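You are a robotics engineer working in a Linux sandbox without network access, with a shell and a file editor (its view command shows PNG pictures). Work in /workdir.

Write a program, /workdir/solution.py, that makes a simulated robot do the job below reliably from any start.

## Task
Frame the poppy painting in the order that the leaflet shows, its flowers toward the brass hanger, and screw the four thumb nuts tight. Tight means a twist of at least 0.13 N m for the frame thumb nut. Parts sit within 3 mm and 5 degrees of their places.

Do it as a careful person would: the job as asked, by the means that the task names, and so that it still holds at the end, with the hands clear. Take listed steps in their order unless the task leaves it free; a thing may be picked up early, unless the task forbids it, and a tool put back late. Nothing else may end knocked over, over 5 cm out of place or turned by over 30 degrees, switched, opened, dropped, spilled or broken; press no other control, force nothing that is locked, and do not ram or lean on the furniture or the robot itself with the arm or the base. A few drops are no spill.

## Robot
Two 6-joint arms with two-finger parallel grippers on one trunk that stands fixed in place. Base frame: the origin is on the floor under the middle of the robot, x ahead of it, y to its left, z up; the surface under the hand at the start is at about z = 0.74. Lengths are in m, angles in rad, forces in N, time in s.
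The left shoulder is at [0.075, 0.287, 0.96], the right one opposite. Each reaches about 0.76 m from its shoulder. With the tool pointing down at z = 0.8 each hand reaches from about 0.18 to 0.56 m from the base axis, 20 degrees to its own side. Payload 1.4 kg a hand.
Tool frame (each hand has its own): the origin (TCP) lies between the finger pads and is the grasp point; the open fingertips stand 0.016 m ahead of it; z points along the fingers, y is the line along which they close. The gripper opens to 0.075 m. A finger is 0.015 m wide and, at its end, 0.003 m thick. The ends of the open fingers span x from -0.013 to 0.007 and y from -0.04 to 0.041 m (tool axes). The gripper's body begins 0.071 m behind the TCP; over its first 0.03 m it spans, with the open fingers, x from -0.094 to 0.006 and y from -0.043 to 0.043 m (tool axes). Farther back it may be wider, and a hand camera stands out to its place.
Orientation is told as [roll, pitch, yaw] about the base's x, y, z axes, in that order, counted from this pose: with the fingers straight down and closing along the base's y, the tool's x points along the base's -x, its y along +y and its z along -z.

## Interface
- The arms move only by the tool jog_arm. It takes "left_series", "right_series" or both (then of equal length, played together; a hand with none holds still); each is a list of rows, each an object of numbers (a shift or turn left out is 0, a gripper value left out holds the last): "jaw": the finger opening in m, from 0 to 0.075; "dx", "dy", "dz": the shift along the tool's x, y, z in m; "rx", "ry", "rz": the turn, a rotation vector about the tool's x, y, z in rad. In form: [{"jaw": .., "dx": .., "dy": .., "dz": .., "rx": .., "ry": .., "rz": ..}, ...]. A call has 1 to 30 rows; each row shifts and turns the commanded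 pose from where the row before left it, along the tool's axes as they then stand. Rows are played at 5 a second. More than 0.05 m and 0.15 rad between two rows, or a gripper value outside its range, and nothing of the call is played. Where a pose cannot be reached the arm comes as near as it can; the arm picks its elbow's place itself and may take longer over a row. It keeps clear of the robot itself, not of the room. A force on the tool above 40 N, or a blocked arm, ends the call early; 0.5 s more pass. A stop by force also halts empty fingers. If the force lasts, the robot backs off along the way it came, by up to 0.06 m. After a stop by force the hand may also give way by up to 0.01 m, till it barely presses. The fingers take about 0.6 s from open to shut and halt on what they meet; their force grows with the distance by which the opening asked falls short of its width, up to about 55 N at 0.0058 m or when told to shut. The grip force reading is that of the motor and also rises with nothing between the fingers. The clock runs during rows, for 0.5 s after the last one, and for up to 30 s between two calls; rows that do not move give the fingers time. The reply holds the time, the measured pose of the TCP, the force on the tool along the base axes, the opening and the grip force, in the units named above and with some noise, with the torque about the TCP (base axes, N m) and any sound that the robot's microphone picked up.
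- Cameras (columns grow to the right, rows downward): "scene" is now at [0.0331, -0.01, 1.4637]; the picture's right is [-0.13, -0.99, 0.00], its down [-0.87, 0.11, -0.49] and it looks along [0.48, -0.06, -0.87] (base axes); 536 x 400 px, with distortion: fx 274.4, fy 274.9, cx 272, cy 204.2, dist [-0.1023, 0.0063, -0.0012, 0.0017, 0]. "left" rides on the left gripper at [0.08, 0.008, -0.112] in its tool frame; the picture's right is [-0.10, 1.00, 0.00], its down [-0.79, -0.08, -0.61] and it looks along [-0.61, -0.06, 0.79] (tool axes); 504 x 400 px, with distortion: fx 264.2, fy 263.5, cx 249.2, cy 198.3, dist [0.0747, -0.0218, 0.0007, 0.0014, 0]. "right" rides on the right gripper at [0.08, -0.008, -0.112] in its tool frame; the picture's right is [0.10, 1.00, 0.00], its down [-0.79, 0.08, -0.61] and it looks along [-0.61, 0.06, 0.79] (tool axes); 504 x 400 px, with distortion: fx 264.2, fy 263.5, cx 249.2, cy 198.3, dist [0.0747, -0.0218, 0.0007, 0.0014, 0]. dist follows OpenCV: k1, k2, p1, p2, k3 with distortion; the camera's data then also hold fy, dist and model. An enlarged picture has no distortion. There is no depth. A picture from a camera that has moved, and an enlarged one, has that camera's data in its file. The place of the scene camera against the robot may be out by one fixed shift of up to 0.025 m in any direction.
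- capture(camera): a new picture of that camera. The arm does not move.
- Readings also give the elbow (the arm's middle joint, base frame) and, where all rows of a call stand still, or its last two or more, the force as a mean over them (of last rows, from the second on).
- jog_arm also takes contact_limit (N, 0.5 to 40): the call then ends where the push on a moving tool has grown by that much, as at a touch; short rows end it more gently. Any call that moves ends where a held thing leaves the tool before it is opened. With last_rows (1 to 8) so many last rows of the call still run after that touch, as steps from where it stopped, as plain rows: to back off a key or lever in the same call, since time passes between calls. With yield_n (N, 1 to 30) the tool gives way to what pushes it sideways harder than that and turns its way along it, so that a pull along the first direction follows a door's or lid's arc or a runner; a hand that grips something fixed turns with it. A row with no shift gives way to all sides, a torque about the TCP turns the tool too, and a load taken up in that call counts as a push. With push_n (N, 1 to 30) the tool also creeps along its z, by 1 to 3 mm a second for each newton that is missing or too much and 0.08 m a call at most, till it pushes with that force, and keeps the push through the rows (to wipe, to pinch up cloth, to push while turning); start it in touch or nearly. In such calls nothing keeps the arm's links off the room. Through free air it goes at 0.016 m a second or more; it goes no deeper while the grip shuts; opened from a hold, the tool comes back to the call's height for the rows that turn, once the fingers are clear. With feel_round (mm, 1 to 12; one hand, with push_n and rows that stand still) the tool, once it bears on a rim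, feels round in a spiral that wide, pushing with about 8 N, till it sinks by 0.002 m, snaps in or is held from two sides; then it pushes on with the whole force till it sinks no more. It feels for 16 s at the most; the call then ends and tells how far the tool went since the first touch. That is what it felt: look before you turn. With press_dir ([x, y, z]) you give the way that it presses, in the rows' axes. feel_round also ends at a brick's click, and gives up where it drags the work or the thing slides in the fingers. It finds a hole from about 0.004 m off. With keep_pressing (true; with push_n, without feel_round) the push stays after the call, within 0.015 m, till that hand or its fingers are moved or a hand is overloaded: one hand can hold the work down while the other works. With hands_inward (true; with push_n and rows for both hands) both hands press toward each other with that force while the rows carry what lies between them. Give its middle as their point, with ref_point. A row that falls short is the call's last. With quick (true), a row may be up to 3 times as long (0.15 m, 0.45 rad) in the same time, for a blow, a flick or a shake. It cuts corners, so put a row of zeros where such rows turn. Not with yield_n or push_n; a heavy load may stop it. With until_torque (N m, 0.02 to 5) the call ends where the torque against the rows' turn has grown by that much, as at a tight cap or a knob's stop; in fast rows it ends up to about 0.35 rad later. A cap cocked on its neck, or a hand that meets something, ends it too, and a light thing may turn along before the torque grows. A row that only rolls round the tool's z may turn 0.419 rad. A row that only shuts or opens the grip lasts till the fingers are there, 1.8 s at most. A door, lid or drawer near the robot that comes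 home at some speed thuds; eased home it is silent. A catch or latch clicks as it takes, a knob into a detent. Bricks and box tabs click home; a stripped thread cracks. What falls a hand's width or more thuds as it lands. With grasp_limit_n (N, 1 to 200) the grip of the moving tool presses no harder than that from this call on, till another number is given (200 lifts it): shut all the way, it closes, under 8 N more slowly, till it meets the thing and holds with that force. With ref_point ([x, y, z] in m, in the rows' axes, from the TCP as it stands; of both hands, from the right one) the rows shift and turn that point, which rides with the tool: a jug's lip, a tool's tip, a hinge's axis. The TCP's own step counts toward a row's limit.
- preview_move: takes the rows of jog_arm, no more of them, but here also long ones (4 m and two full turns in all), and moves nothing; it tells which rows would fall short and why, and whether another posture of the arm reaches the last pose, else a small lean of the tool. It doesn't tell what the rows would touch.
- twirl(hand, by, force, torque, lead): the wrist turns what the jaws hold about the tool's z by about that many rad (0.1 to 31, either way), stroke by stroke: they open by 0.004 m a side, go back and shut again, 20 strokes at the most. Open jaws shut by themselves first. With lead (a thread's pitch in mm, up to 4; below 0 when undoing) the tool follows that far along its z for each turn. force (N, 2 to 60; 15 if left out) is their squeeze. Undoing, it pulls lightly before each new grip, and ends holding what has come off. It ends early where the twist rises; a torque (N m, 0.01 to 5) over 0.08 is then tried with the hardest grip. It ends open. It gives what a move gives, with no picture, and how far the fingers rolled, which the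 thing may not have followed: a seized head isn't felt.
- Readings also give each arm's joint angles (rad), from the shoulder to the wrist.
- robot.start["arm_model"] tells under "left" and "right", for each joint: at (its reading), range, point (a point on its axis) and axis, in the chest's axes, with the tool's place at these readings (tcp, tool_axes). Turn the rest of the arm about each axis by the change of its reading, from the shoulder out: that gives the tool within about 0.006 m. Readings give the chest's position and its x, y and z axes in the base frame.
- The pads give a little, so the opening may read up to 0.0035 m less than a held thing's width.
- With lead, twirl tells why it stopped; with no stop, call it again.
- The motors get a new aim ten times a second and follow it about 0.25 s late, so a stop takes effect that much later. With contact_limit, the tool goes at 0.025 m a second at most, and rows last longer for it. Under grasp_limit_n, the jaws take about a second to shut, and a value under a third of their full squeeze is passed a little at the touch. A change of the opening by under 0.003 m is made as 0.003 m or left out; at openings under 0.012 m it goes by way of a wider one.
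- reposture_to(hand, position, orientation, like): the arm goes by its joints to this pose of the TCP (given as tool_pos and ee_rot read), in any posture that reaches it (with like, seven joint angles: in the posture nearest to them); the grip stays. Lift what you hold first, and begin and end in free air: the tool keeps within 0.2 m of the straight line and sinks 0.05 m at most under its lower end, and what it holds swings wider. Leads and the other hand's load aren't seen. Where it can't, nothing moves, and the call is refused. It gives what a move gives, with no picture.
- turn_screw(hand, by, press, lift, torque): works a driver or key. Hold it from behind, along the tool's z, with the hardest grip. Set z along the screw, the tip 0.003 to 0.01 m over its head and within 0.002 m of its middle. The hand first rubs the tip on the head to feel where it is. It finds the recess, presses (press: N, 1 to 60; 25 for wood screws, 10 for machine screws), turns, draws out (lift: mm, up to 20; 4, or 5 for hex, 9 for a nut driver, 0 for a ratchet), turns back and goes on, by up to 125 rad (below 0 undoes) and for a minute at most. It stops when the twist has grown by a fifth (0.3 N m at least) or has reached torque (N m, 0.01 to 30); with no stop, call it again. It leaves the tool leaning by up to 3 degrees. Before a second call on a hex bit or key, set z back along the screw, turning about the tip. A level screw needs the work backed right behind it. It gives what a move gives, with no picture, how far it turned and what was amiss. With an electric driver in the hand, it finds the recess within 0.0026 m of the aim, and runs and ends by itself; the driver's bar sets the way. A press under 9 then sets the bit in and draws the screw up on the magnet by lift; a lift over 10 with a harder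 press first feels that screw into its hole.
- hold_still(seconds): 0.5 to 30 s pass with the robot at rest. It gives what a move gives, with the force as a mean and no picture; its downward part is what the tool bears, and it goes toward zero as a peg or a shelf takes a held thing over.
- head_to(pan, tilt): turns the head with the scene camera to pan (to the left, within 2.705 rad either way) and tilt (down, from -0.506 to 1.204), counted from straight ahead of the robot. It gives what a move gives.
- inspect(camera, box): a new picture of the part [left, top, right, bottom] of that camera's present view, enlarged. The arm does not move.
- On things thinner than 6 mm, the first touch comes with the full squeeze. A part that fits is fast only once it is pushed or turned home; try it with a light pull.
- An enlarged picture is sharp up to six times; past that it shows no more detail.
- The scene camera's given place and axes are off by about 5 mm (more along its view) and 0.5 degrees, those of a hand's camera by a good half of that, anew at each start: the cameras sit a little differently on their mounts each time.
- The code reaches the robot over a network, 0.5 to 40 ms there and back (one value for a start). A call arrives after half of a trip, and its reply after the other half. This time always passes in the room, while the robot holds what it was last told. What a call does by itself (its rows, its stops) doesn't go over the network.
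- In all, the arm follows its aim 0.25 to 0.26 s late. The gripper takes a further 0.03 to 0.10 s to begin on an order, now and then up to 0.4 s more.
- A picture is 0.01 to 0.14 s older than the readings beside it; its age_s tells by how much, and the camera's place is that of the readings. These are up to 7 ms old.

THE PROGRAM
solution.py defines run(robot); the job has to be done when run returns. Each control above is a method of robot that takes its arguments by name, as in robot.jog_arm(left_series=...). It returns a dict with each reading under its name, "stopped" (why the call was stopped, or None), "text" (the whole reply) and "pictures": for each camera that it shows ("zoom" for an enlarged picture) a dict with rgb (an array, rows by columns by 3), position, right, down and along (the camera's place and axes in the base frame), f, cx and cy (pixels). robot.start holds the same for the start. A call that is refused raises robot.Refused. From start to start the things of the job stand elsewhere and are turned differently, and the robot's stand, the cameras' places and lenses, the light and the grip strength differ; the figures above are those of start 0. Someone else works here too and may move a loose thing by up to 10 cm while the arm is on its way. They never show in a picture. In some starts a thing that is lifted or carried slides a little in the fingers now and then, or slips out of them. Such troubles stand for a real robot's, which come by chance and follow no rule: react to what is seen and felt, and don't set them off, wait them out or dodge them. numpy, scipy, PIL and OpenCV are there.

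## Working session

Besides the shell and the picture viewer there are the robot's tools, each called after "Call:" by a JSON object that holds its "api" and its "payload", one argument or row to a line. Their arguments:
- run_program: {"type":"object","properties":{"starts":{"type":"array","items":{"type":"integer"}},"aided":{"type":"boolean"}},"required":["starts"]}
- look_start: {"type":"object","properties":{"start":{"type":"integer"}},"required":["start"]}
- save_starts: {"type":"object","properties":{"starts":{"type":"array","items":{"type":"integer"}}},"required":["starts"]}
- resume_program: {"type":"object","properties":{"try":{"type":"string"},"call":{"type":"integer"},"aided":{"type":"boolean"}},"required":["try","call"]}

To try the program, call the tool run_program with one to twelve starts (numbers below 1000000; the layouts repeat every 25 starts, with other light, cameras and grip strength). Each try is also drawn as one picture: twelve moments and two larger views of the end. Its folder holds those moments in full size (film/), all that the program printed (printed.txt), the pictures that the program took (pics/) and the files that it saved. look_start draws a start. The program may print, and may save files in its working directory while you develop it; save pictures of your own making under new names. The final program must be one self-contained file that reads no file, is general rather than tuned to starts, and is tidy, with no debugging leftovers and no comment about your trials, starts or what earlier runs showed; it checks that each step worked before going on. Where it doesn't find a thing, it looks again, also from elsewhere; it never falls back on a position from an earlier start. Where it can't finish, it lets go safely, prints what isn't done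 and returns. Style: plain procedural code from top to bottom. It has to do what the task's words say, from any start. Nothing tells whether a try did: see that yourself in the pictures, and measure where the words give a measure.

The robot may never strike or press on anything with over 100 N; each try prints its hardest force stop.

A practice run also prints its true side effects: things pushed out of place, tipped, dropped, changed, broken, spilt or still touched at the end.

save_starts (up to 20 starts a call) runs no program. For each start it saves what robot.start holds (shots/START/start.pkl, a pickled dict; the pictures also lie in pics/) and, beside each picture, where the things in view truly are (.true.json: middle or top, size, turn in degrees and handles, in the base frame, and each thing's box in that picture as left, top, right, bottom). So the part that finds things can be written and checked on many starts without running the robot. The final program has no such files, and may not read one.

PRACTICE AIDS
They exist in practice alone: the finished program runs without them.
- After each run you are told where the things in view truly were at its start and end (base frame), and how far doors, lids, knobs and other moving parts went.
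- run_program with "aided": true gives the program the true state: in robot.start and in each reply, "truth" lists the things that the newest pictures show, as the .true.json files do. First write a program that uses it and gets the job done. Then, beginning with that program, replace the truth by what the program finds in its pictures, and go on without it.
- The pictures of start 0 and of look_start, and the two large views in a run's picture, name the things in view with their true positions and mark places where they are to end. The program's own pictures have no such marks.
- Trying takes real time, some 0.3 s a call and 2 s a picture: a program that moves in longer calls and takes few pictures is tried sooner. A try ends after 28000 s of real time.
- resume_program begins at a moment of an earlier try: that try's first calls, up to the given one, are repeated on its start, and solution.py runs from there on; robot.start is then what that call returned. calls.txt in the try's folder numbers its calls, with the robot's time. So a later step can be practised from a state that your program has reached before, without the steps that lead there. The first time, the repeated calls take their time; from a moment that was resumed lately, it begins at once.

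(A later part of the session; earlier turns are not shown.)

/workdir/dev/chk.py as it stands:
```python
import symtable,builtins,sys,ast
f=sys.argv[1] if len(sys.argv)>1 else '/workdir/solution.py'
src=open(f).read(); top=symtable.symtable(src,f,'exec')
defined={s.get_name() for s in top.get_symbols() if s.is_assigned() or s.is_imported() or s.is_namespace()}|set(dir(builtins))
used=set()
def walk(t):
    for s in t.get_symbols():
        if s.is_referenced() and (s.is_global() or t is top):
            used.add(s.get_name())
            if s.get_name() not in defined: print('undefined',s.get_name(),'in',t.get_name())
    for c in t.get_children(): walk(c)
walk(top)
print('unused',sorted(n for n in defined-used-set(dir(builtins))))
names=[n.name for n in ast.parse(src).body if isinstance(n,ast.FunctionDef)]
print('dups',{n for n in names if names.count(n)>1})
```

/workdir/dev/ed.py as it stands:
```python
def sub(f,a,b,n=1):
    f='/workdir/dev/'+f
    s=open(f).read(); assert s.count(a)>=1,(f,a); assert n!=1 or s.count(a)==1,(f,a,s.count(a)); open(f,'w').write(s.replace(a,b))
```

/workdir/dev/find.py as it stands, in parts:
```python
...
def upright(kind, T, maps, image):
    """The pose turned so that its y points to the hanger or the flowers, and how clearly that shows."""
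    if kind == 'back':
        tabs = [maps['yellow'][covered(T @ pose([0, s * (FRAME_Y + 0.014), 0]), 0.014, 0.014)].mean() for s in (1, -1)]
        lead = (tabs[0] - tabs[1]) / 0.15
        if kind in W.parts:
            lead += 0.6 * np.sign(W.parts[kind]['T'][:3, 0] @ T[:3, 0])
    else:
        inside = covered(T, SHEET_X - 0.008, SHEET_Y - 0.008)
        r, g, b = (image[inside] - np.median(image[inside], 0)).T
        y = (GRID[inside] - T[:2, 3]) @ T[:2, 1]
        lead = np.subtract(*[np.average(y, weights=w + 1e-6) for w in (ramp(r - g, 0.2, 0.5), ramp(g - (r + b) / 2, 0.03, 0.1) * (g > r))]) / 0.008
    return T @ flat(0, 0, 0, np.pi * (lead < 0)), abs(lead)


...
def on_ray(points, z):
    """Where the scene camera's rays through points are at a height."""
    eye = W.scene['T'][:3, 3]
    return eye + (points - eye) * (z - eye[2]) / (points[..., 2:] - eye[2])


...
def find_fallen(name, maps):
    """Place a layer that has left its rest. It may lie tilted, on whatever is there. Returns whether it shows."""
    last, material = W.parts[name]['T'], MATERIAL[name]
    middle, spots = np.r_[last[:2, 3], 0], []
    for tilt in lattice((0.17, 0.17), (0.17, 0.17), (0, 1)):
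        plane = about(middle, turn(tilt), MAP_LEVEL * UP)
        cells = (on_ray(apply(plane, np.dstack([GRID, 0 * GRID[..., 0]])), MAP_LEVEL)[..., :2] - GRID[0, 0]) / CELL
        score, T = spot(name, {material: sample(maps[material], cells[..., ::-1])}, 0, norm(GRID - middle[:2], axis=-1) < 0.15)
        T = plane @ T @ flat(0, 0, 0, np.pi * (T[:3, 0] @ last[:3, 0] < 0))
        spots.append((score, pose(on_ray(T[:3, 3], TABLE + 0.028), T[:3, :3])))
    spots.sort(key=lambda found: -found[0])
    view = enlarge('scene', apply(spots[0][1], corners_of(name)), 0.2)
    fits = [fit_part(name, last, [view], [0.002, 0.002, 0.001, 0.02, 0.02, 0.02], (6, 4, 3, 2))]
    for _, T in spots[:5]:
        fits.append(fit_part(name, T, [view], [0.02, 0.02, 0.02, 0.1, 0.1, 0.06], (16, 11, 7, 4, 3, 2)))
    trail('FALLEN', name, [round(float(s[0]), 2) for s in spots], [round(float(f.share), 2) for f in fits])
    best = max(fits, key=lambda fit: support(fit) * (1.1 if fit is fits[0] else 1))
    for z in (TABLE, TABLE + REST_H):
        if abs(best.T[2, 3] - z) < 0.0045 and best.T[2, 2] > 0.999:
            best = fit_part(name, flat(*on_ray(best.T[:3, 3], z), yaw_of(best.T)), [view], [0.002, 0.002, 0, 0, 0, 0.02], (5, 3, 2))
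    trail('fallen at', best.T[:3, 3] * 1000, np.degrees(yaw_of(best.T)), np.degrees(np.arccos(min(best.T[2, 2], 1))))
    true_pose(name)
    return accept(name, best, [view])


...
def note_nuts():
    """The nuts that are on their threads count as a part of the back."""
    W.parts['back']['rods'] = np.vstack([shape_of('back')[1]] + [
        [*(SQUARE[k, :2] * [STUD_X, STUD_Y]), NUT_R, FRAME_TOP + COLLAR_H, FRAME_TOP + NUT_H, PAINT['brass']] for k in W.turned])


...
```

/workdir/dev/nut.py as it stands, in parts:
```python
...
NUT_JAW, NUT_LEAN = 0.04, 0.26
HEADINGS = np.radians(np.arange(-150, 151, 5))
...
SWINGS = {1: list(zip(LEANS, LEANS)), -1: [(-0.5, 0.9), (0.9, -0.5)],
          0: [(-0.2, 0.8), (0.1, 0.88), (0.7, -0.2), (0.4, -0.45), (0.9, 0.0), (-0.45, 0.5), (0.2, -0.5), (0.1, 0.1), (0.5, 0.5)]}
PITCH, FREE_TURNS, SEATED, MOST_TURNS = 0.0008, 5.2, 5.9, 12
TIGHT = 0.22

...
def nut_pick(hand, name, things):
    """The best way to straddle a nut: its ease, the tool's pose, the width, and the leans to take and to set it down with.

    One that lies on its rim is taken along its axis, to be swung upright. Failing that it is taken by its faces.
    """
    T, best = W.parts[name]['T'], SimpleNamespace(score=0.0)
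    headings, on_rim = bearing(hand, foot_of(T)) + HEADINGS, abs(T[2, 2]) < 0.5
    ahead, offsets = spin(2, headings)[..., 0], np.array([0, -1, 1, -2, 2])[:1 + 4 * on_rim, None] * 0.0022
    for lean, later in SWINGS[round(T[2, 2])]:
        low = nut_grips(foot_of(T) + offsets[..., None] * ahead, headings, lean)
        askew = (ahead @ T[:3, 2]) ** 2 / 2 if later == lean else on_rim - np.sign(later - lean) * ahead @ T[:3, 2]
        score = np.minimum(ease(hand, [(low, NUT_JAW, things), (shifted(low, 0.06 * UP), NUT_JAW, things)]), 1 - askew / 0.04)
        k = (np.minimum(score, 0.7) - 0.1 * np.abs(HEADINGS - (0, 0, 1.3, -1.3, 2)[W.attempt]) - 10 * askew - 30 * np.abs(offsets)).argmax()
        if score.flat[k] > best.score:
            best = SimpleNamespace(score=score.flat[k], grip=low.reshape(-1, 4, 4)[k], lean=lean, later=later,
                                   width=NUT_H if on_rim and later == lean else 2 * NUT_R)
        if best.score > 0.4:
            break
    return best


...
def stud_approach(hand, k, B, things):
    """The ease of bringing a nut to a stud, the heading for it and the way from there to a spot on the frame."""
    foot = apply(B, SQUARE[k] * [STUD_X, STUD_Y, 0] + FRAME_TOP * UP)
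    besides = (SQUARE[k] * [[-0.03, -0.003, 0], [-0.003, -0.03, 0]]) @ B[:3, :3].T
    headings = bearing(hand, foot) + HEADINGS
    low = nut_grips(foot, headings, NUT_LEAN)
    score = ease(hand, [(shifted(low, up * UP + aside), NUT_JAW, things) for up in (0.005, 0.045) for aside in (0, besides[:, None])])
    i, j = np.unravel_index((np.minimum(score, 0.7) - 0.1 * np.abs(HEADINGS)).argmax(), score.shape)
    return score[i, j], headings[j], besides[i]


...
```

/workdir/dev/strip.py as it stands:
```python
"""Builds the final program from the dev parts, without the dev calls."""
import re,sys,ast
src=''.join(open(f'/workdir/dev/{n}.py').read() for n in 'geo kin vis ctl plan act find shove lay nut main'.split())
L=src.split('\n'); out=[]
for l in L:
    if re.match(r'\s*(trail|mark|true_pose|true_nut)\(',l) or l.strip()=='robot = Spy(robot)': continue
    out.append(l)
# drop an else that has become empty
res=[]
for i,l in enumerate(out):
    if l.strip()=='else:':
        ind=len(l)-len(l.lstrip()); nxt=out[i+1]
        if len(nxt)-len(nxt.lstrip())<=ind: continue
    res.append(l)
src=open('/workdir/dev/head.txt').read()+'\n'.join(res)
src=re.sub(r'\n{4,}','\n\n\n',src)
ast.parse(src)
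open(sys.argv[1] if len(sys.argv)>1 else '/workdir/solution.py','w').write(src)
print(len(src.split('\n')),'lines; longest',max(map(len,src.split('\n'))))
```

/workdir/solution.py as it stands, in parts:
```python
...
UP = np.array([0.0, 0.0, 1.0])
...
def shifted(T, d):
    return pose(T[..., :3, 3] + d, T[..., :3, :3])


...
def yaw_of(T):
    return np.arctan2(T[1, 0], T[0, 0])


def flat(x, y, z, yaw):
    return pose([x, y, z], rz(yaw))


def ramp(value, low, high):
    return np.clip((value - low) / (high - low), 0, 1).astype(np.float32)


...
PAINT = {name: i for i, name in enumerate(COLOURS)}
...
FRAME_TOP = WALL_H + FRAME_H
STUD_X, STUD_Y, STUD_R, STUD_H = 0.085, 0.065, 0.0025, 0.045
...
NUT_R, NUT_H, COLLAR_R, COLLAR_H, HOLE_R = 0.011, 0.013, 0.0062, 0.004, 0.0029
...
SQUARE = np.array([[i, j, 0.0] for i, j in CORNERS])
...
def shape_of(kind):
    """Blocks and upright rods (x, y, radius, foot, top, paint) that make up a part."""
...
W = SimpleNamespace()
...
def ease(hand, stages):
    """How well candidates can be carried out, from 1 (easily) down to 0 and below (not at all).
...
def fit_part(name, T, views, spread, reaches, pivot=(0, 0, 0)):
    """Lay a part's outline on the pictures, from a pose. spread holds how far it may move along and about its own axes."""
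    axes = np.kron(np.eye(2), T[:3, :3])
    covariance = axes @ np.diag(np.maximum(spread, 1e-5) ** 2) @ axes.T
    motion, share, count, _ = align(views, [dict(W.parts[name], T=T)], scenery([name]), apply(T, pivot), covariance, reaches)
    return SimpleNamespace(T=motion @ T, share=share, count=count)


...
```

```bash
cd /workdir && cat dev/shove.py dev/lay.py
```

```text
# ---------------------------------------------------------------- sliding the back to where the hands can work

SLIDE_STEP = np.array([0.0125, 0.0125, np.pi / 24])


def route(ending, judge):
    """The cheapest way to slide the back between the other things, as poses.

    ending gives a cost for stopping at each of many poses, and judge a further one for the best place at each turn.
    """
    B = W.parts['back']['T']
    axes = [np.arange(-16, 9), np.arange(-20, 21), np.arange(-24, 24)]
    x, y, yaw = np.moveaxis(np.stack(np.meshgrid(*axes, indexing='ij'), -1) * SLIDE_STEP + [*B[:2, 3], yaw_of(B)], -1, 0)
    poses = pose(np.stack([x, y, TABLE + 0 * x], -1), spin(2, yaw))
    free = np.min([distance(np.dstack([GRID, np.full(GRID.shape[:2], TABLE + z)]), obstacles(['back']) + [STAND])
                   for z in (0.005, 0.0155)], 0).astype(np.float32)
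    foot = np.vstack([lattice((0.5, 1 / 16), (0.5, 1 / 12)) * [2 * FRAME_X, 2 * FRAME_Y],
                      [[s * 0.012, FRAME_Y + 0.024] for s in (1, -1)]])
    room = np.zeros(x.shape)
    for k in range(x.shape[2]):
        cells = (poses[:, :, k, None, :2, 3] + foot @ poses[0, 0, k, :2, :2].T - GRID[0, 0]) / CELL
        room[:, :, k] = sample(free, cells[..., ::-1]).min(-1)
    nearest = np.minimum(*[reach_to(hand, poses[..., :3, 3]) for hand in SIDE])
    toll = 1 + 4 * (np.maximum(0.018 - room, 0) / 0.012) ** 3 + (np.maximum(nearest - 0.59, 0) / 0.015) ** 2
    index, links = np.arange(x.size).reshape(x.shape), []
    for move in itertools.product((-1, 0, 1), repeat=3):
        a, b = index[1:-1, 1:-1].ravel(), np.roll(index, move, (0, 1, 2))[1:-1, 1:-1].ravel()
        links.append([norm(move * SLIDE_STEP * [1, 1, 0.08]) * (toll.flat[a] + toll.flat[b]) / 2, a, b])
    weights, a, b = map(np.concatenate, zip(*links))
    cost, before = dijkstra(sparse.csr_matrix((weights, (a, b)), (x.size,) * 2), True, index[16, 20, 24], True)
    cost = cost.reshape(x.shape) + ending(poses) + 0.03 * toll
    ends = [index[..., k].flat[cost[..., k].argmin()] for k in range(0, x.shape[2], 2)]
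    path = [min(ends, key=lambda end: cost.flat[end] + judge(poses.reshape(-1, 4, 4)[end]))]
    while before[path[-1]] >= 0:
        path.append(before[path[-1]])
    path = np.column_stack([x.flat[path[::-1]], y.flat[path[::-1]], np.unwrap(yaw.flat[path[::-1]])])
    path[1:-1] = (path[:-2] + 2 * path[1:-1] + path[2:]) / 4
    return np.array([flat(px, py, TABLE, angle) for px, py, angle in path])


def longest_slide(path):
    """The hand and the grip that can follow a path farthest, and the number of its poses."""
    framed = 'frame' in W.laid
    grips = border_grips('frame' if framed else 'back')
    G = np.array([shifted(grip.T, WALL_H * framed * UP) for grip in grips])
    costs, best = np.array([grip.cost for grip in grips]), (-1, None, None, 0, 0)
    for hand in SIDE:
        poses = path @ G[:, None]
        score = ease(hand, [(poses, grips[0].width + 0.01, obstacles(['back'])), (shifted(poses, 0.04 * UP), 0, None)])
        score = np.minimum.accumulate(score, 1)
        merit = np.where(score > 0.1, np.arange(len(path)) + 2 * score - 2 * costs[:, None] + 0.5 * (hand == W.last), -1)
        k, last = np.unravel_index(merit.argmax(), merit.shape)
        if merit[k, last] > best[0]:
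            best = (merit[k, last], hand, G[k], grips[k].width, last + 1)
    return best[1:]


def slide_back(ending, judge):
    """Slide the back, empty or framed, in as many grips as it takes, to where the cost of ending is low."""
    for _ in range(5):
        path = route(ending, judge)
        hand, G, width, count = longest_slide(path)
        trail('SLIDE', hand, count, len(path), path[-1][:2, 3] * 1000, np.degrees(yaw_of(path[-1])))
        if count < 2:
            return
        grip_border(hand, 'back', G, width, 40)
        through(hand, [T for A, B in zip(path, path[1:count]) for T in steps(A @ G, B @ G, 0.012)])
        set_jaw(hand, width + 0.01, 3)
        W.arms[hand].load = None
        W.parts['back']['T'] = flat(*place_of('back')[:2], TABLE, yaw_of(W.parts['back']['T']))
        rise(hand, 0.05)
        survey()
        true_pose('back')
        if count == len(path):
            return


# ---------------------------------------------------------------- the layers

PINCHED = ('painting', 'pane')


def pickings(name):
    """For each hand, the grips that can pick a layer up where it lies, each with its ease and its angles."""
    T, things = W.parts[name]['T'], obstacles(LAYERS[:LAYERS.index(name) + 1])
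    grips, picks = (pinch_grips(name), pinch_picks) if name in PINCHED else (border_grips(name), border_picks)
    return {hand: [(grip, *pick) for grip, *pick in zip(grips, *picks(hand, grips, T, things)) if pick[0] > 0]
            for hand in SIDE}


def choose(name, picks, B):
    """The easiest way to lay a layer into the back, if that stands at B. None if there is no way."""
    ways = []
    things = obstacles(LAYERS[:LAYERS.index(name) + 1] + ['back']) + [dict(W.parts['back'], T=B)]
    for hand, flip in itertools.product([hand for hand in picks if picks[hand]], (0, np.pi)[:1 + (name != 'painting')]):
        grips, seat = [pick[0] for pick in picks[hand]], flat(0, 0, SEAT[name], flip)
        if name in PINCHED:
            places = pinch_places(hand, grips, B @ seat, things)
        else:
            places = border_places(hand, grips, B @ flat(0, 0, WALL_H + 0.002, flip), things)
        for (grip, a, *pick), b, *place in zip(picks[hand], *places):
            awkward = grip.cost
            if name in PINCHED:
                awkward += np.interp(pick[0], DIPS, DIP_COSTS) + 0.2 * (pick[1] + place[0]) + 30 * place[2] - 0.37
            if b > 0:
                ways.append(SimpleNamespace(hand=hand, grip=grip, seat=seat, pick=pick, place=place,
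                                            score=min(a, b) - awkward + 0.03 * (hand == W.last)))
    return max(ways, key=lambda way: way.score, default=None)


def place_back():
    """If the hands cannot easily lay everything into the back where it stands, turn it and bring it nearer."""
    picks = {name: pickings(name) for name in LAYERS}

    def hardship(B, names=PINCHED):
        ways = [choose(name, picks[name], B) for name in names]
        return 1 - min(way.score if way else -2 for way in ways)

    def ending(poses):
        return 6 * np.maximum(np.maximum(*[reach_to(hand, poses[..., :3, 3]) for hand in SIDE]) - 0.56, 0)

    trail('WAYS', [round(float(hardship(W.parts['back']['T'], [name])), 2) for name in LAYERS])
    if hardship(W.parts['back']['T'], LAYERS) > 0.55:
        slide_back(ending, lambda B: 3 * hardship(B))


def measure_load(hand, name, view):
    """See how a held part sits in the fingers: a pinched sheet by the scene camera, others by the hand's own."""
    carry_loads()
    pivot, spread = inv(W.arms[hand].load[1])[:3, 3], [0.002, 0.002, 0.002, 0.03, 0.03, 0.02]
    if name in PINCHED:
        view = enlarge('scene', np.vstack([apply(W.parts[n]['T'], corners_of(n)) for n in (name, 'back')]), 0.08)
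        B = W.parts['back']['T']
        back = max((fit_part('back', T, [view], [0.003, 0.003, 0, 0, 0, 0.01], (8, 5, 3, 2))
                    for T in (B, seek('back', view, B, [(0.016, 0.002)] * 2 + [(0, 1)] * 3 + [(0.04, 0.02)]))), key=support)
        view['T'], spread = B @ inv(back.T) @ view['T'], [0.003, 0.003, 0.0003, 0.01, 0.01, 0.04]
    fit = fit_part(name, W.parts[name]['T'], [view], spread, (11, 7, 4, 3, 2), pivot)
    if fit.share < 0.7:
        slid = seek(name, view, tool(hand), [(0.02, 0.002), (0, 1), (0.02, 0.002), (0, 1), (0.24, 0.02), (0, 1)])
        other = fit_part(name, slid, [view], spread, (7, 4, 3, 2), pivot)
        trail('slid?', gap(fit.T, other.T) * 1000, fit.share, other.share)
        if other.share > fit.share + 0.06 and other.count > fit.count:
            fit = other
    seen = accept(name, fit, [view])
    hold(hand, name)
    return seen


def take_by_border(hand, name, way):
    grip_border(hand, name, way.grip.T, way.grip.width, 200 if name == 'frame' else 15)
    rise(hand, 0.045, 0.008)
    measure_load(hand, name, capture(hand))


def pinch_path(grip, dips, jaws, tilts, count=11):
    """Poses in a sheet's axes, and openings, with the lower finger under the sheet's edge; each goes from .. to."""
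    rows = np.column_stack([np.linspace(*span, count) for span in (dips, jaws, tilts)])
    return np.array([under_edge(grip, *row) for row in rows]), rows[:, 1]


def take_by_pinch(hand, name, way):
    """Reach under a sheet's edge, nip it lightly, tip it up until it lies flat between the fingers and lift it."""
    arm, grip, (dip, tilt) = W.arms[hand], way.grip, way.pick

    def at(back, height=0.0):
        return shifted(W.parts[name]['T'] @ scoop(grip, dip, back), height * UP)

    use(hand)
    travel(hand, at(0.018, 0.04), PINCH_JAW)
    first_sight(hand, name)
    line(hand, at(0.022, 0.008), 0.008)
    take_up_miss(hand, 0.7)
    sight(hand, name)
    W.touched.add(name)
    line(hand, at(0.016), 0.003)
    line(hand, at(0), 0.004)
    sight(hand, name)
    trail('scooped', miss_of(hand, at(0)) * 1000)
    T, nip = W.parts[name]['T'], OVERLAP * np.tan(dip) + THICK[name]
    through(hand, steps(intended(hand), T @ under_edge(grip, dip, nip), 0.0015), [PINCH_JAW, nip + 0.003], grasp_limit_n=5)
    set_jaw(hand, 0.0, 6)
    trail('nipped', arm.jaw, nip)
    poses = T @ pinch_path(grip, (dip, tilt), (nip, THICK[name]), (0.0, tilt))[0]
    if through(hand, poses):
        line(hand, poses[-1], 0.005)
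    set_jaw(hand, 0.0, 4, grasp_limit_n=30)
    trail('closed', arm.jaw)
    if arm.jaw < 0.0005:
        raise Setback(f'the fingers missed the {name}')
    arm.load, arm.taken = (name, inv(grip.T)), tool(hand)
    rise(hand, 0.035, 0.01)


def holding_at(hand, T):
    """The tool's pose that puts the held part at a pose in the back's axes."""
    return W.parts['back']['T'] @ T @ inv(W.arms[hand].load[1])


def come_over(hand, name, T, point, back, near):
    """Bring the held part to a pose in the back's axes, until the cameras show a point of it near its goal."""
    arm = W.arms[hand]

    def miss():
        d = miss_of(hand, holding_at(hand, T), apply(arm.load[1], point))
        trail('over', name, d * 1000)
        return norm(d[:3] * [1, 1, 0.4]) + 0.06 * abs(d[5])

    travel(hand, shifted(holding_at(hand, T), (STUD_H + 0.025 - apply(T, point)[2]) * UP))
    seen = [measure_load(hand, name, first_sight(hand, 'back'))]
    settle(hand, lambda: holding_at(hand, T), W.parts['back']['T'][:3, :3] @ back, lambda: miss() < near,
           lambda: seen.append(measure_load(hand, name, sight(hand, 'back'))), 6)
    if not any(seen) or miss() > 0.006:
        put_back(hand)
        raise Setback(f'the {name} could not be brought over its place')


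def lay_in(hand, name, way):
    """Dip one corner of a sheet into the pocket, slide it to the side wall, push its edge to the far wall and let go."""
    arm, side = W.arms[hand], way.grip.side
    edge = edge_frame(side)
    tilt = way.place[0] if name in PINCHED else 0.008 / half_length(side)
    sign = -1 if (inv(edge) @ way.grip.T)[1, 0] > 0 else 1
    roll, low = sign * 0.005 / half_length(side + 1), max(SEAT[name] - 0.002, WALL_H - 0.008)
    corner = apply(edge, [2 * half_length(side), -sign * half_length(side + 1), 0])
    axes = (way.seat @ edge)[:3, :3] * [1, -sign, 1]

    def sheet(ahead, aside, height, tilt=tilt, roll=0.0):
        return shifted(way.seat @ tipped(side, tilt, roll), axes @ [ahead, aside, height - SEAT[name]])

    come_over(hand, name, sheet(-0.004, -0.003, WALL_H + 0.004, roll=roll), corner, axes @ [0, -0.002, 0.022], 0.002)
    mark(name + '_over')
    marks = [sheet(-0.004, -0.003, low, roll=roll), sheet(-0.004, 0.004, low, roll=roll), sheet(-0.003, 0.003, low),
             sheet(0.005, 0.002, low)]
    marks.append(sheet(0.005, 0.002, SEAT[name] - 0.0005) if name in PINCHED else sheet(0.005, 0.002, SEAT[name] + 0.003, 0))
    marks = [intended(hand)] + [holding_at(hand, T) for T in marks]
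    through(hand, [T for A, B in zip(marks, marks[1:]) for T in steps(A, B, 0.002) + [B]])
    true_pose(name)
    W.parts['back']['T'] = W.parts['back']['T'] @ pose(axes @ [0.003, 0.001, 0])
    load, arm.load = arm.load[1], None
    if name in PINCHED:
        poses, jaws = pinch_path(way.grip, (tilt, way.place[1]), (0.013, 0.02), (tilt, letting_go(name, side, way.place[2])))
        poses = W.parts['back']['T'] @ shifted(way.seat @ poses, 0.002 * axes[:, 0]) @ inv(load @ way.grip.T)
        set_jaw(hand, 0.013, 3)
        through(hand, poses[1:], jaws[1:])
        line(hand, poses[-1] @ pose([0, 0, -0.022]), 0.003)
    else:
        set_jaw(hand, way.grip.width + 0.007, 3)
    W.parts[name]['T'] = W.parts['back']['T'] @ way.seat
    rise(hand, 0.04)


def in_back(name, points):
    return apply(inv(W.parts['back']['T']) @ W.parts[name]['T'], points)


def lay_on(hand, name, way):
    """Lower the frame over the studs."""
    holes = SQUARE * [STUD_X, STUD_Y, 0]
    for _ in range(6):
        come_over(hand, name, shifted(way.seat, (STUD_H + 0.003 - WALL_H) * UP), np.zeros(3), 0.015 * UP, 0.0009)
        mark(name + '_over')
        rise(hand, STUD_H - 0.008 - in_back(name, holes)[:, 2].mean(), 0.002)
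        measure_load(hand, name, sight(hand, 'back'))
        trail('tops', in_back(name, holes)[:, 2] * 1000)
        true_pose(name)
        if in_back(name, holes)[:, 2].max() < STUD_H - 0.002:
            break
        rise(hand, 0.03, 0.006)
    else:
        raise Setback('the frame does not go over the studs')
    rise(hand, WALL_H - 0.001 - in_back(name, holes)[:, 2].mean(), 0.003)
    W.arms[hand].load = None
    set_jaw(hand, way.grip.width + 0.007, 3)
    W.parts[name]['T'] = W.parts['back']['T'] @ way.seat
    rise(hand, 0.05)


def viewpoint(hand, side):
    """A tool pose to the left or right of the line from the shoulder, from which the camera sees into the back."""
    arm, middle = W.arms[hand], place_of('back')
    aside, lean, short, up = np.array(list(itertools.product((0.3, 0.55, 0.8, 1.05), (-0.1, 0.1, 0.3, 0.5),
                                                             (-0.03, 0, 0.03, 0.06), (0.09, 0.12)))).T
    heading = bearing(hand, middle) + side * aside
    poses = pose(middle + np.column_stack([-short * np.cos(heading), -short * np.sin(heading), up]), tool_axes(heading, lean))
    rim = apply(W.parts['back']['T'], lattice((1, 0.5), (1, 0.5), (0, 1)) * [FRAME_X, FRAME_Y, 0] + WALL_H * UP)
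    blind = finger_mask(dict(arm.whole, T=arm.camera), np.eye(4), OPEN)
    uv = np.array([project(dict(arm.whole, T=T @ arm.camera), rim) for T in poses])
    shown = (in_view(arm.whole, uv, 5) & (sample(blind, uv) < 0.5)).mean(1)
    able = np.minimum(ease(hand, [(poses, OPEN, obstacles())]), 0.3)
    return poses[(3 * able + shown + 0.25 * aside - 0.3 * lean - 2 * up - short).argmax()]


def look_from_both_sides(hand, anchor, rider):
    """Two enlarged views of the back, placed by the part that is the anchor. The rider keeps its place on that part."""
    views, riding = [], inv(W.parts[anchor]['T']) @ W.parts[rider]['T']
    for T in sorted([viewpoint(hand, side) for side in (1, -1)], key=lambda T: norm(gap(tool(hand), T)[3:])):
        travel(hand, T, OPEN)
        first_sight(hand, anchor)
        W.parts[rider]['T'] = W.parts[anchor]['T'] @ riding
        view = enlarge(hand, apply(W.parts['back']['T'], corners_of('back')))
        locate(hand, view, [anchor])
        views.append(dict(view, T=inv(W.parts[anchor]['T']) @ tool(hand) @ W.arms[hand].camera))
    return [dict(view, T=W.parts[anchor]['T'] @ view['T']) for view in views]


def studs_show(hand):
    """Whether the studs stand out of the frame's holes. One of them may be hidden."""
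    views = look_from_both_sides(hand, 'frame', 'back')
    holes = apply(W.parts['frame']['T'], SQUARE * [STUD_X, STUD_Y, 0] + FRAME_H * UP)
    scores = [max(find_pin(view, hole, STUD_R, STUD_H - FRAME_TOP, 0.003)[1] for view in views) for hole in holes]
    trail('SEAT frame', np.array(scores), views=views, things=([W.parts['frame']], scenery(['frame'])))
    true_pose('frame')
    return sorted(scores)[1] > 0.35


def examine(hand, name):
    """Find how the newest sheet lies in the back. Returns whether it is in its seat, not on one wall or two."""
    views = look_from_both_sides(hand, 'back', name)
    B, step, guesses = W.parts['back']['T'], WALL_H - SEAT[name], [W.parts[name]['T']]
    flip = flat(0, 0, 0, np.round(yaw_of(inv(B) @ guesses[0]) / np.pi) * np.pi)
    for i, j in itertools.product((0, 1, -1), repeat=2):
        height, slope = (0.75, 0.25) if i and j else (0.5 * bool(i or j), 0.5)
        guesses.append(B @ pose([0.002 * i, 0.002 * j, SEAT[name] + step * height],
                                turn(np.array([j / SHEET_Y, -i / SHEET_X, 0]) * step * slope)) @ flip)
    spread, reaches = [0.003, 0.003, 0.002, 0.03, 0.03, 0.03], (12, 7, 4, 2)
    best = max((fit_part(name, T, views, spread, reaches) for T in guesses), key=support)
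    if best.share < 0.65:
        W.parts[name]['T'] = best.T
        guesses = [seek(name, view, best.T, [(0.022, 0.001)] * 2 + [(0, 1)] * 3 + [(0.09, 0.03)], 4) for view in views]
        best = max([best] + [fit_part(name, T, views, spread, reaches) for T in guesses], key=support)
    true_pose(name)
    if best.share < 0.35 or best.count < 60:
        trail('NOT SEEN', name, share=best.share, count=best.count, views=views, things=([dict(W.parts[name], T=best.T)], scenery([name])))
        raise Setback(f'the {name} is not in the back')
    W.parts[name]['T'] = best.T
    trail('SEAT', name, 'over', overhang(name)[0].mean(1) * 1000, 'high', overhang(name)[1].mean(1) * 1000, share=best.share, count=best.count, views=views, things=([W.parts[name]], scenery([name])))
    return overhang(name)[1].max() < max(0.5 * step, 0.0018)


def overhang(name):
    """For each side of the pocket, how far a sheet reaches over its wall and how high it lies there, at both ends."""
    ends = [apply(inv(edge_frame(side)), in_back(name, SQUARE * [SHEET_X, SHEET_Y, 0])) for side in range(4)]
    ends = np.array([sorted(e[np.argsort(e[:, 0])[:2]].tolist(), key=lambda p: p[1]) for e in ends])
    return -ends[..., 0] - 0.001, ends[..., 2] - SEAT[name]


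def push(anchor, poses, costs, inward, length, things):
    """Push with shut fingers, from the handiest of some tool poses in a part's axes."""
    stages = [(W.parts[anchor]['T'] @ shifted(poses, d), 0, things) for d in (0 * UP, length * inward, 0.04 * UP)]
    scores = {hand: ease(hand, stages) - costs + 0.2 * (hand == W.last) for hand in SIDE}
    hand = max(scores, key=lambda hand: scores[hand].max())
    T = poses[scores[hand].argmax()]
    trail('PUSH', anchor, hand, inward, length, scores[hand].max())
    if scores[hand].max() < -0.5:
        raise Setback('no hand can reach to push a sheet')

    def at(ahead, height):
        return W.parts[anchor]['T'] @ shifted(T, ahead * inward + height * UP)

    use(hand)
    travel(hand, at(0, 0.04), 0.0)
    first_sight(hand, anchor)
    settle(hand, lambda: at(0, 0.012), 0.02 * UP, lambda: norm(miss_of(hand, at(0, 0.012))[:3]) < 0.002,
           lambda: sight(hand, anchor), 3)
    line(hand, at(0, 0), 0.004)
    line(hand, at(length, 0), 0.002)
    line(hand, at(length - 0.008, 0), 0.003)
    rise(hand, 0.05)


def nudge(name):
    """Push a sheet that lies on a wall into the pocket, through that wall's gap."""
    over, high = overhang(name)
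    side = int((over.mean(1) + 0.3 * high.mean(1)).argmax())
    start, inward = max(over[side].max(), 0) + 0.006, edge_frame(side)[:3, 0]
    poses, costs = pushes(side, 0.006 * np.sign(over[side, 1] - over[side, 0]), start)
    push('back', poses, costs, inward, start + 0.003, obstacles([name]))
    W.parts[name]['T'] = shifted(W.parts[name]['T'], W.parts['back']['T'][:3, :3] @ inward * max(over[side].mean(), 0))


def recentre(name):
    """Push a sheet that has slid along its rest back to the middle."""
    off = apply(inv(W.parts[name]['T']), place_of(name + ' rest'))
    side = max(range(4), key=lambda side: edge_frame(side)[:3, 0] @ off)
    inward, (poses, costs) = edge_frame(side)[:3, 0], pushes(side, 0.0, 0.008)
    push(name, shifted(poses, -(WALL_H + 0.001) * UP), costs, inward, 0.008 + inward @ off, obstacles([name]))


def absorb(name):
    """From now on a layer counts as a part of the back. Under the pane the sheets look duller."""
    back, thing = W.parts['back'], W.parts.pop(name)
    blocks = thing['blocks'] + SEAT[name] * np.r_[UP, UP, 0, 0]
    if name == 'frame':
        turned = np.round((yaw_of(thing['T']) - yaw_of(back['T'])) / np.pi) * np.pi
        back['T'] = flat(*thing['T'][:2, 3], TABLE, yaw_of(thing['T']) - turned)
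        back['blocks'] = np.vstack([back['blocks'], blocks])
    else:
        back['filling'] = back['filling'] + list(blocks)
    if name == 'pane':
        dull = {PAINT['red']: 'glazed red', PAINT['cream']: 'glazed cream', PAINT['table']: 'glazed cream'}
        back['filling'] = [np.r_[b[:6], [PAINT[dull.get(paint, 'unsure')] for paint in b[6:]]] for b in back['filling']]
    W.laid.append(name)


def seated(name):
    """Whether the newest layer lies in its seat. A sheet that has only caught on a wall is pushed in."""
    T = inv(W.parts['back']['T']) @ W.parts[name]['T']
    if norm(T[:2, 3]) > 0.012 or abs(T[1, 0]) > 0.12:
        return False
    if name == 'frame':
        return studs_show(W.last)
    for _ in range(5):
        if examine(W.last, name):
            return True
        nudge(name)
    return examine(W.last, name)


def take(name):
    """Pick a layer up in a way that also lets the hand lay it in."""
    W.way = choose(name, pickings(name), W.parts['back']['T'])
    if not W.way:
        if name in THICK and norm(in_back(name, np.zeros(3))[:2]) < 0.06:
            nudge(name)
        elif name in THICK and 0.006 < norm((place_of(name) - place_of(name + ' rest'))[:2]) < 0.06:
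            recentre(name)
        raise Setback(f'no hand can bring the {name} to the back')
    trail('WAY', name, W.way.hand, W.way.score, W.way.grip.side, np.degrees(W.way.pick + W.way.place), W.way.grip.cost)
    (take_by_pinch if name in PINCHED else take_by_border)(W.way.hand, name, W.way)


def stack(name):
    """Lay one layer in its place and see that it lies there."""
    if held() or not seated(name):
        if not held():
            take(name)
        (lay_on if name == 'frame' else lay_in)(W.way.hand, name, W.way)
        mark(name + '_laid')
        if not seated(name):
            raise Setback(f'the {name} does not lie flat')
    absorb(name)
    mark(name)
```

```bash
cd /workdir/dev && cat > /tmp/e1.py <<'E'
from ed import sub
sub('find.py', """        lead = np.subtract(*[np.average(y, weights=w + 1e-6) for w in (ramp(r - g, 0.2, 0.5), ramp(g - (r + b) / 2, 0.03, 0.1) * (g > r))]) / 0.008
""", """        petals, stems = ramp(r - g, 0.2, 0.5), ramp(g - (r + b) / 2, 0.03, 0.1) * (g > r)
        lead = (np.average(y, weights=petals + 1e-6) - np.average(y, weights=stems + 1e-6)) / 0.008
""")
sub('find.py', """            best = fit_part(name, flat(*on_ray(best.T[:3, 3], z), yaw_of(best.T)), [view], [0.002, 0.002, 0, 0, 0, 0.02], (5, 3, 2))
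""", """            level = flat(*on_ray(best.T[:3, 3], z), yaw_of(best.T))
            best = fit_part(name, level, [view], [0.002, 0.002, 0, 0, 0, 0.02], (5, 3, 2))
""")
sub('find.py', """    W.parts['back']['rods'] = np.vstack([shape_of('back')[1]] + [
        [*(SQUARE[k, :2] * [STUD_X, STUD_Y]), NUT_R, FRAME_TOP + COLLAR_H, FRAME_TOP + NUT_H, PAINT['brass']] for k in W.turned])
""", """    rim = [NUT_R, FRAME_TOP + COLLAR_H, FRAME_TOP + NUT_H, PAINT['brass']]
    nuts = [[*(SQUARE[k, :2] * [STUD_X, STUD_Y]), *rim] for k in W.turned]
    W.parts['back']['rods'] = np.vstack([shape_of('back')[1]] + nuts)
""")
sub('nut.py', """          0: [(-0.2, 0.8), (0.1, 0.88), (0.7, -0.2), (0.4, -0.45), (0.9, 0.0), (-0.45, 0.5), (0.2, -0.5), (0.1, 0.1), (0.5, 0.5)]}
""", """          0: [(-0.2, 0.8), (0.1, 0.88), (0.7, -0.2), (0.4, -0.45), (0.9, 0.0), (-0.45, 0.5), (0.2, -0.5), (0.1, 0.1),
              (0.5, 0.5)]}
""")
sub('nut.py', """        k = (np.minimum(score, 0.7) - 0.1 * np.abs(HEADINGS - (0, 0, 1.3, -1.3, 2)[W.attempt]) - 10 * askew - 30 * np.abs(offsets)).argmax()
""", """        awkward = 0.1 * np.abs(HEADINGS - (0, 0, 1.3, -1.3, 2)[W.attempt]) + 10 * askew + 30 * np.abs(offsets)
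        k = (np.minimum(score, 0.7) - awkward).argmax()
""")
sub('nut.py', """    score = ease(hand, [(shifted(low, up * UP + aside), NUT_JAW, things) for up in (0.005, 0.045) for aside in (0, besides[:, None])])
""", """    score = ease(hand, [(shifted(low, up * UP + aside), NUT_JAW, things)
                        for up in (0.005, 0.045) for aside in (0, besides[:, None])])
""")
E
PYTHONPATH=. python3 /tmp/e1.py; python3 strip.py && python3 chk.py; cp /workdir/solution.py /tmp/final_v1.py; tail -75 /workdir/solution.py
```

```text
2475 lines; longest 127
unused ['run']
dups set()
    screw(hand, k)


# ---------------------------------------------------------------- the job

LOOKOUTS = np.array([(0.40, 0.2, 0, 0.2, 0), (0.42, 0.08, -0.9, 0.55, 0), (0.34, 0.12, 0.2, 0.1, -0.9),
                     (0.48, 0.2, 0.1, 0.6, 0.6)])


def calibrate(hand):
    """Learn where an arm truly is from four looks at the table."""
    arm, s, looks = W.arms[hand], SIDE[hand], []
    use(hand)
    for x, y, heading, lean, roll in LOOKOUTS + [0, 0, 0, 0.1, 0] * np.array(W.attempt % 3):
        travel(hand, pose([x, s * y, 0.9], tool_axes(s * heading, lean, s * roll)), OPEN)
        set_jaw(hand, OPEN, 1)
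        looks.append((capture(hand), arm.q.copy(), arm.slack))
    find_fingertips(hand, [look[0] for look in looks])
    blind = finger_mask(dict(arm.whole, T=arm.camera), np.eye(4), arm.jaw)
    for view, arm.q, arm.slack in looks:
        arm.fix = np.eye(4)
        locate(hand, dict(view, blind=blind), wide=0.09 if arm.notes else 0.16)
    if len(arm.notes) < 2:
        raise Setback(f'the {hand} camera does not find the parts')


def insist(step, *arguments):
    """Carry out a step. After a setback, look at the table anew and try again."""
    for W.attempt in range(5):
        try:
            if W.attempt:
                for hand in SIDE:
                    back_off(hand)
            if W.attempt and step is not survey:
                survey()
            return step(*arguments)
        except (Setback, W.robot.Refused) as trouble:
            print('Setback:', trouble)
    raise Setback('five tries in a row have failed')


def give_up(hand):
    try:
        put_back(hand)
        park(hand)
    except (Setback, W.robot.Refused) as trouble:
        print('Setback:', trouble)


def work():
    for name in LAYERS:
        if name not in W.laid:
            insist(stack, name)
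    while len(W.tight) < 4:
        insist(survey)
        insist(fasten, 'right')
    for hand in SIDE:
        park(hand)


def run(robot):
    vars(W).update(robot=robot, arms={hand: new_arm(robot.start, hand) for hand in SIDE}, parts={}, room=[],
                   scene_fix=np.eye(4), last='right', touched=set(), laid=[], turned={}, tight=[], attempt=0)
    try:
        insist(survey)
        for hand in SIDE:
            insist(calibrate, hand)
        insist(place_back)
        work()
        print('The painting is framed and the four nuts are tight.')
    except Setback as trouble:
        for hand in SIDE:
            give_up(hand)
        print(f'Stopped: {trouble}. Not laid:', ', '.join(n for n in LAYERS if n not in W.laid) or 'nothing',
              f'- nuts not tight: {4 - len(W.tight)}.')
```

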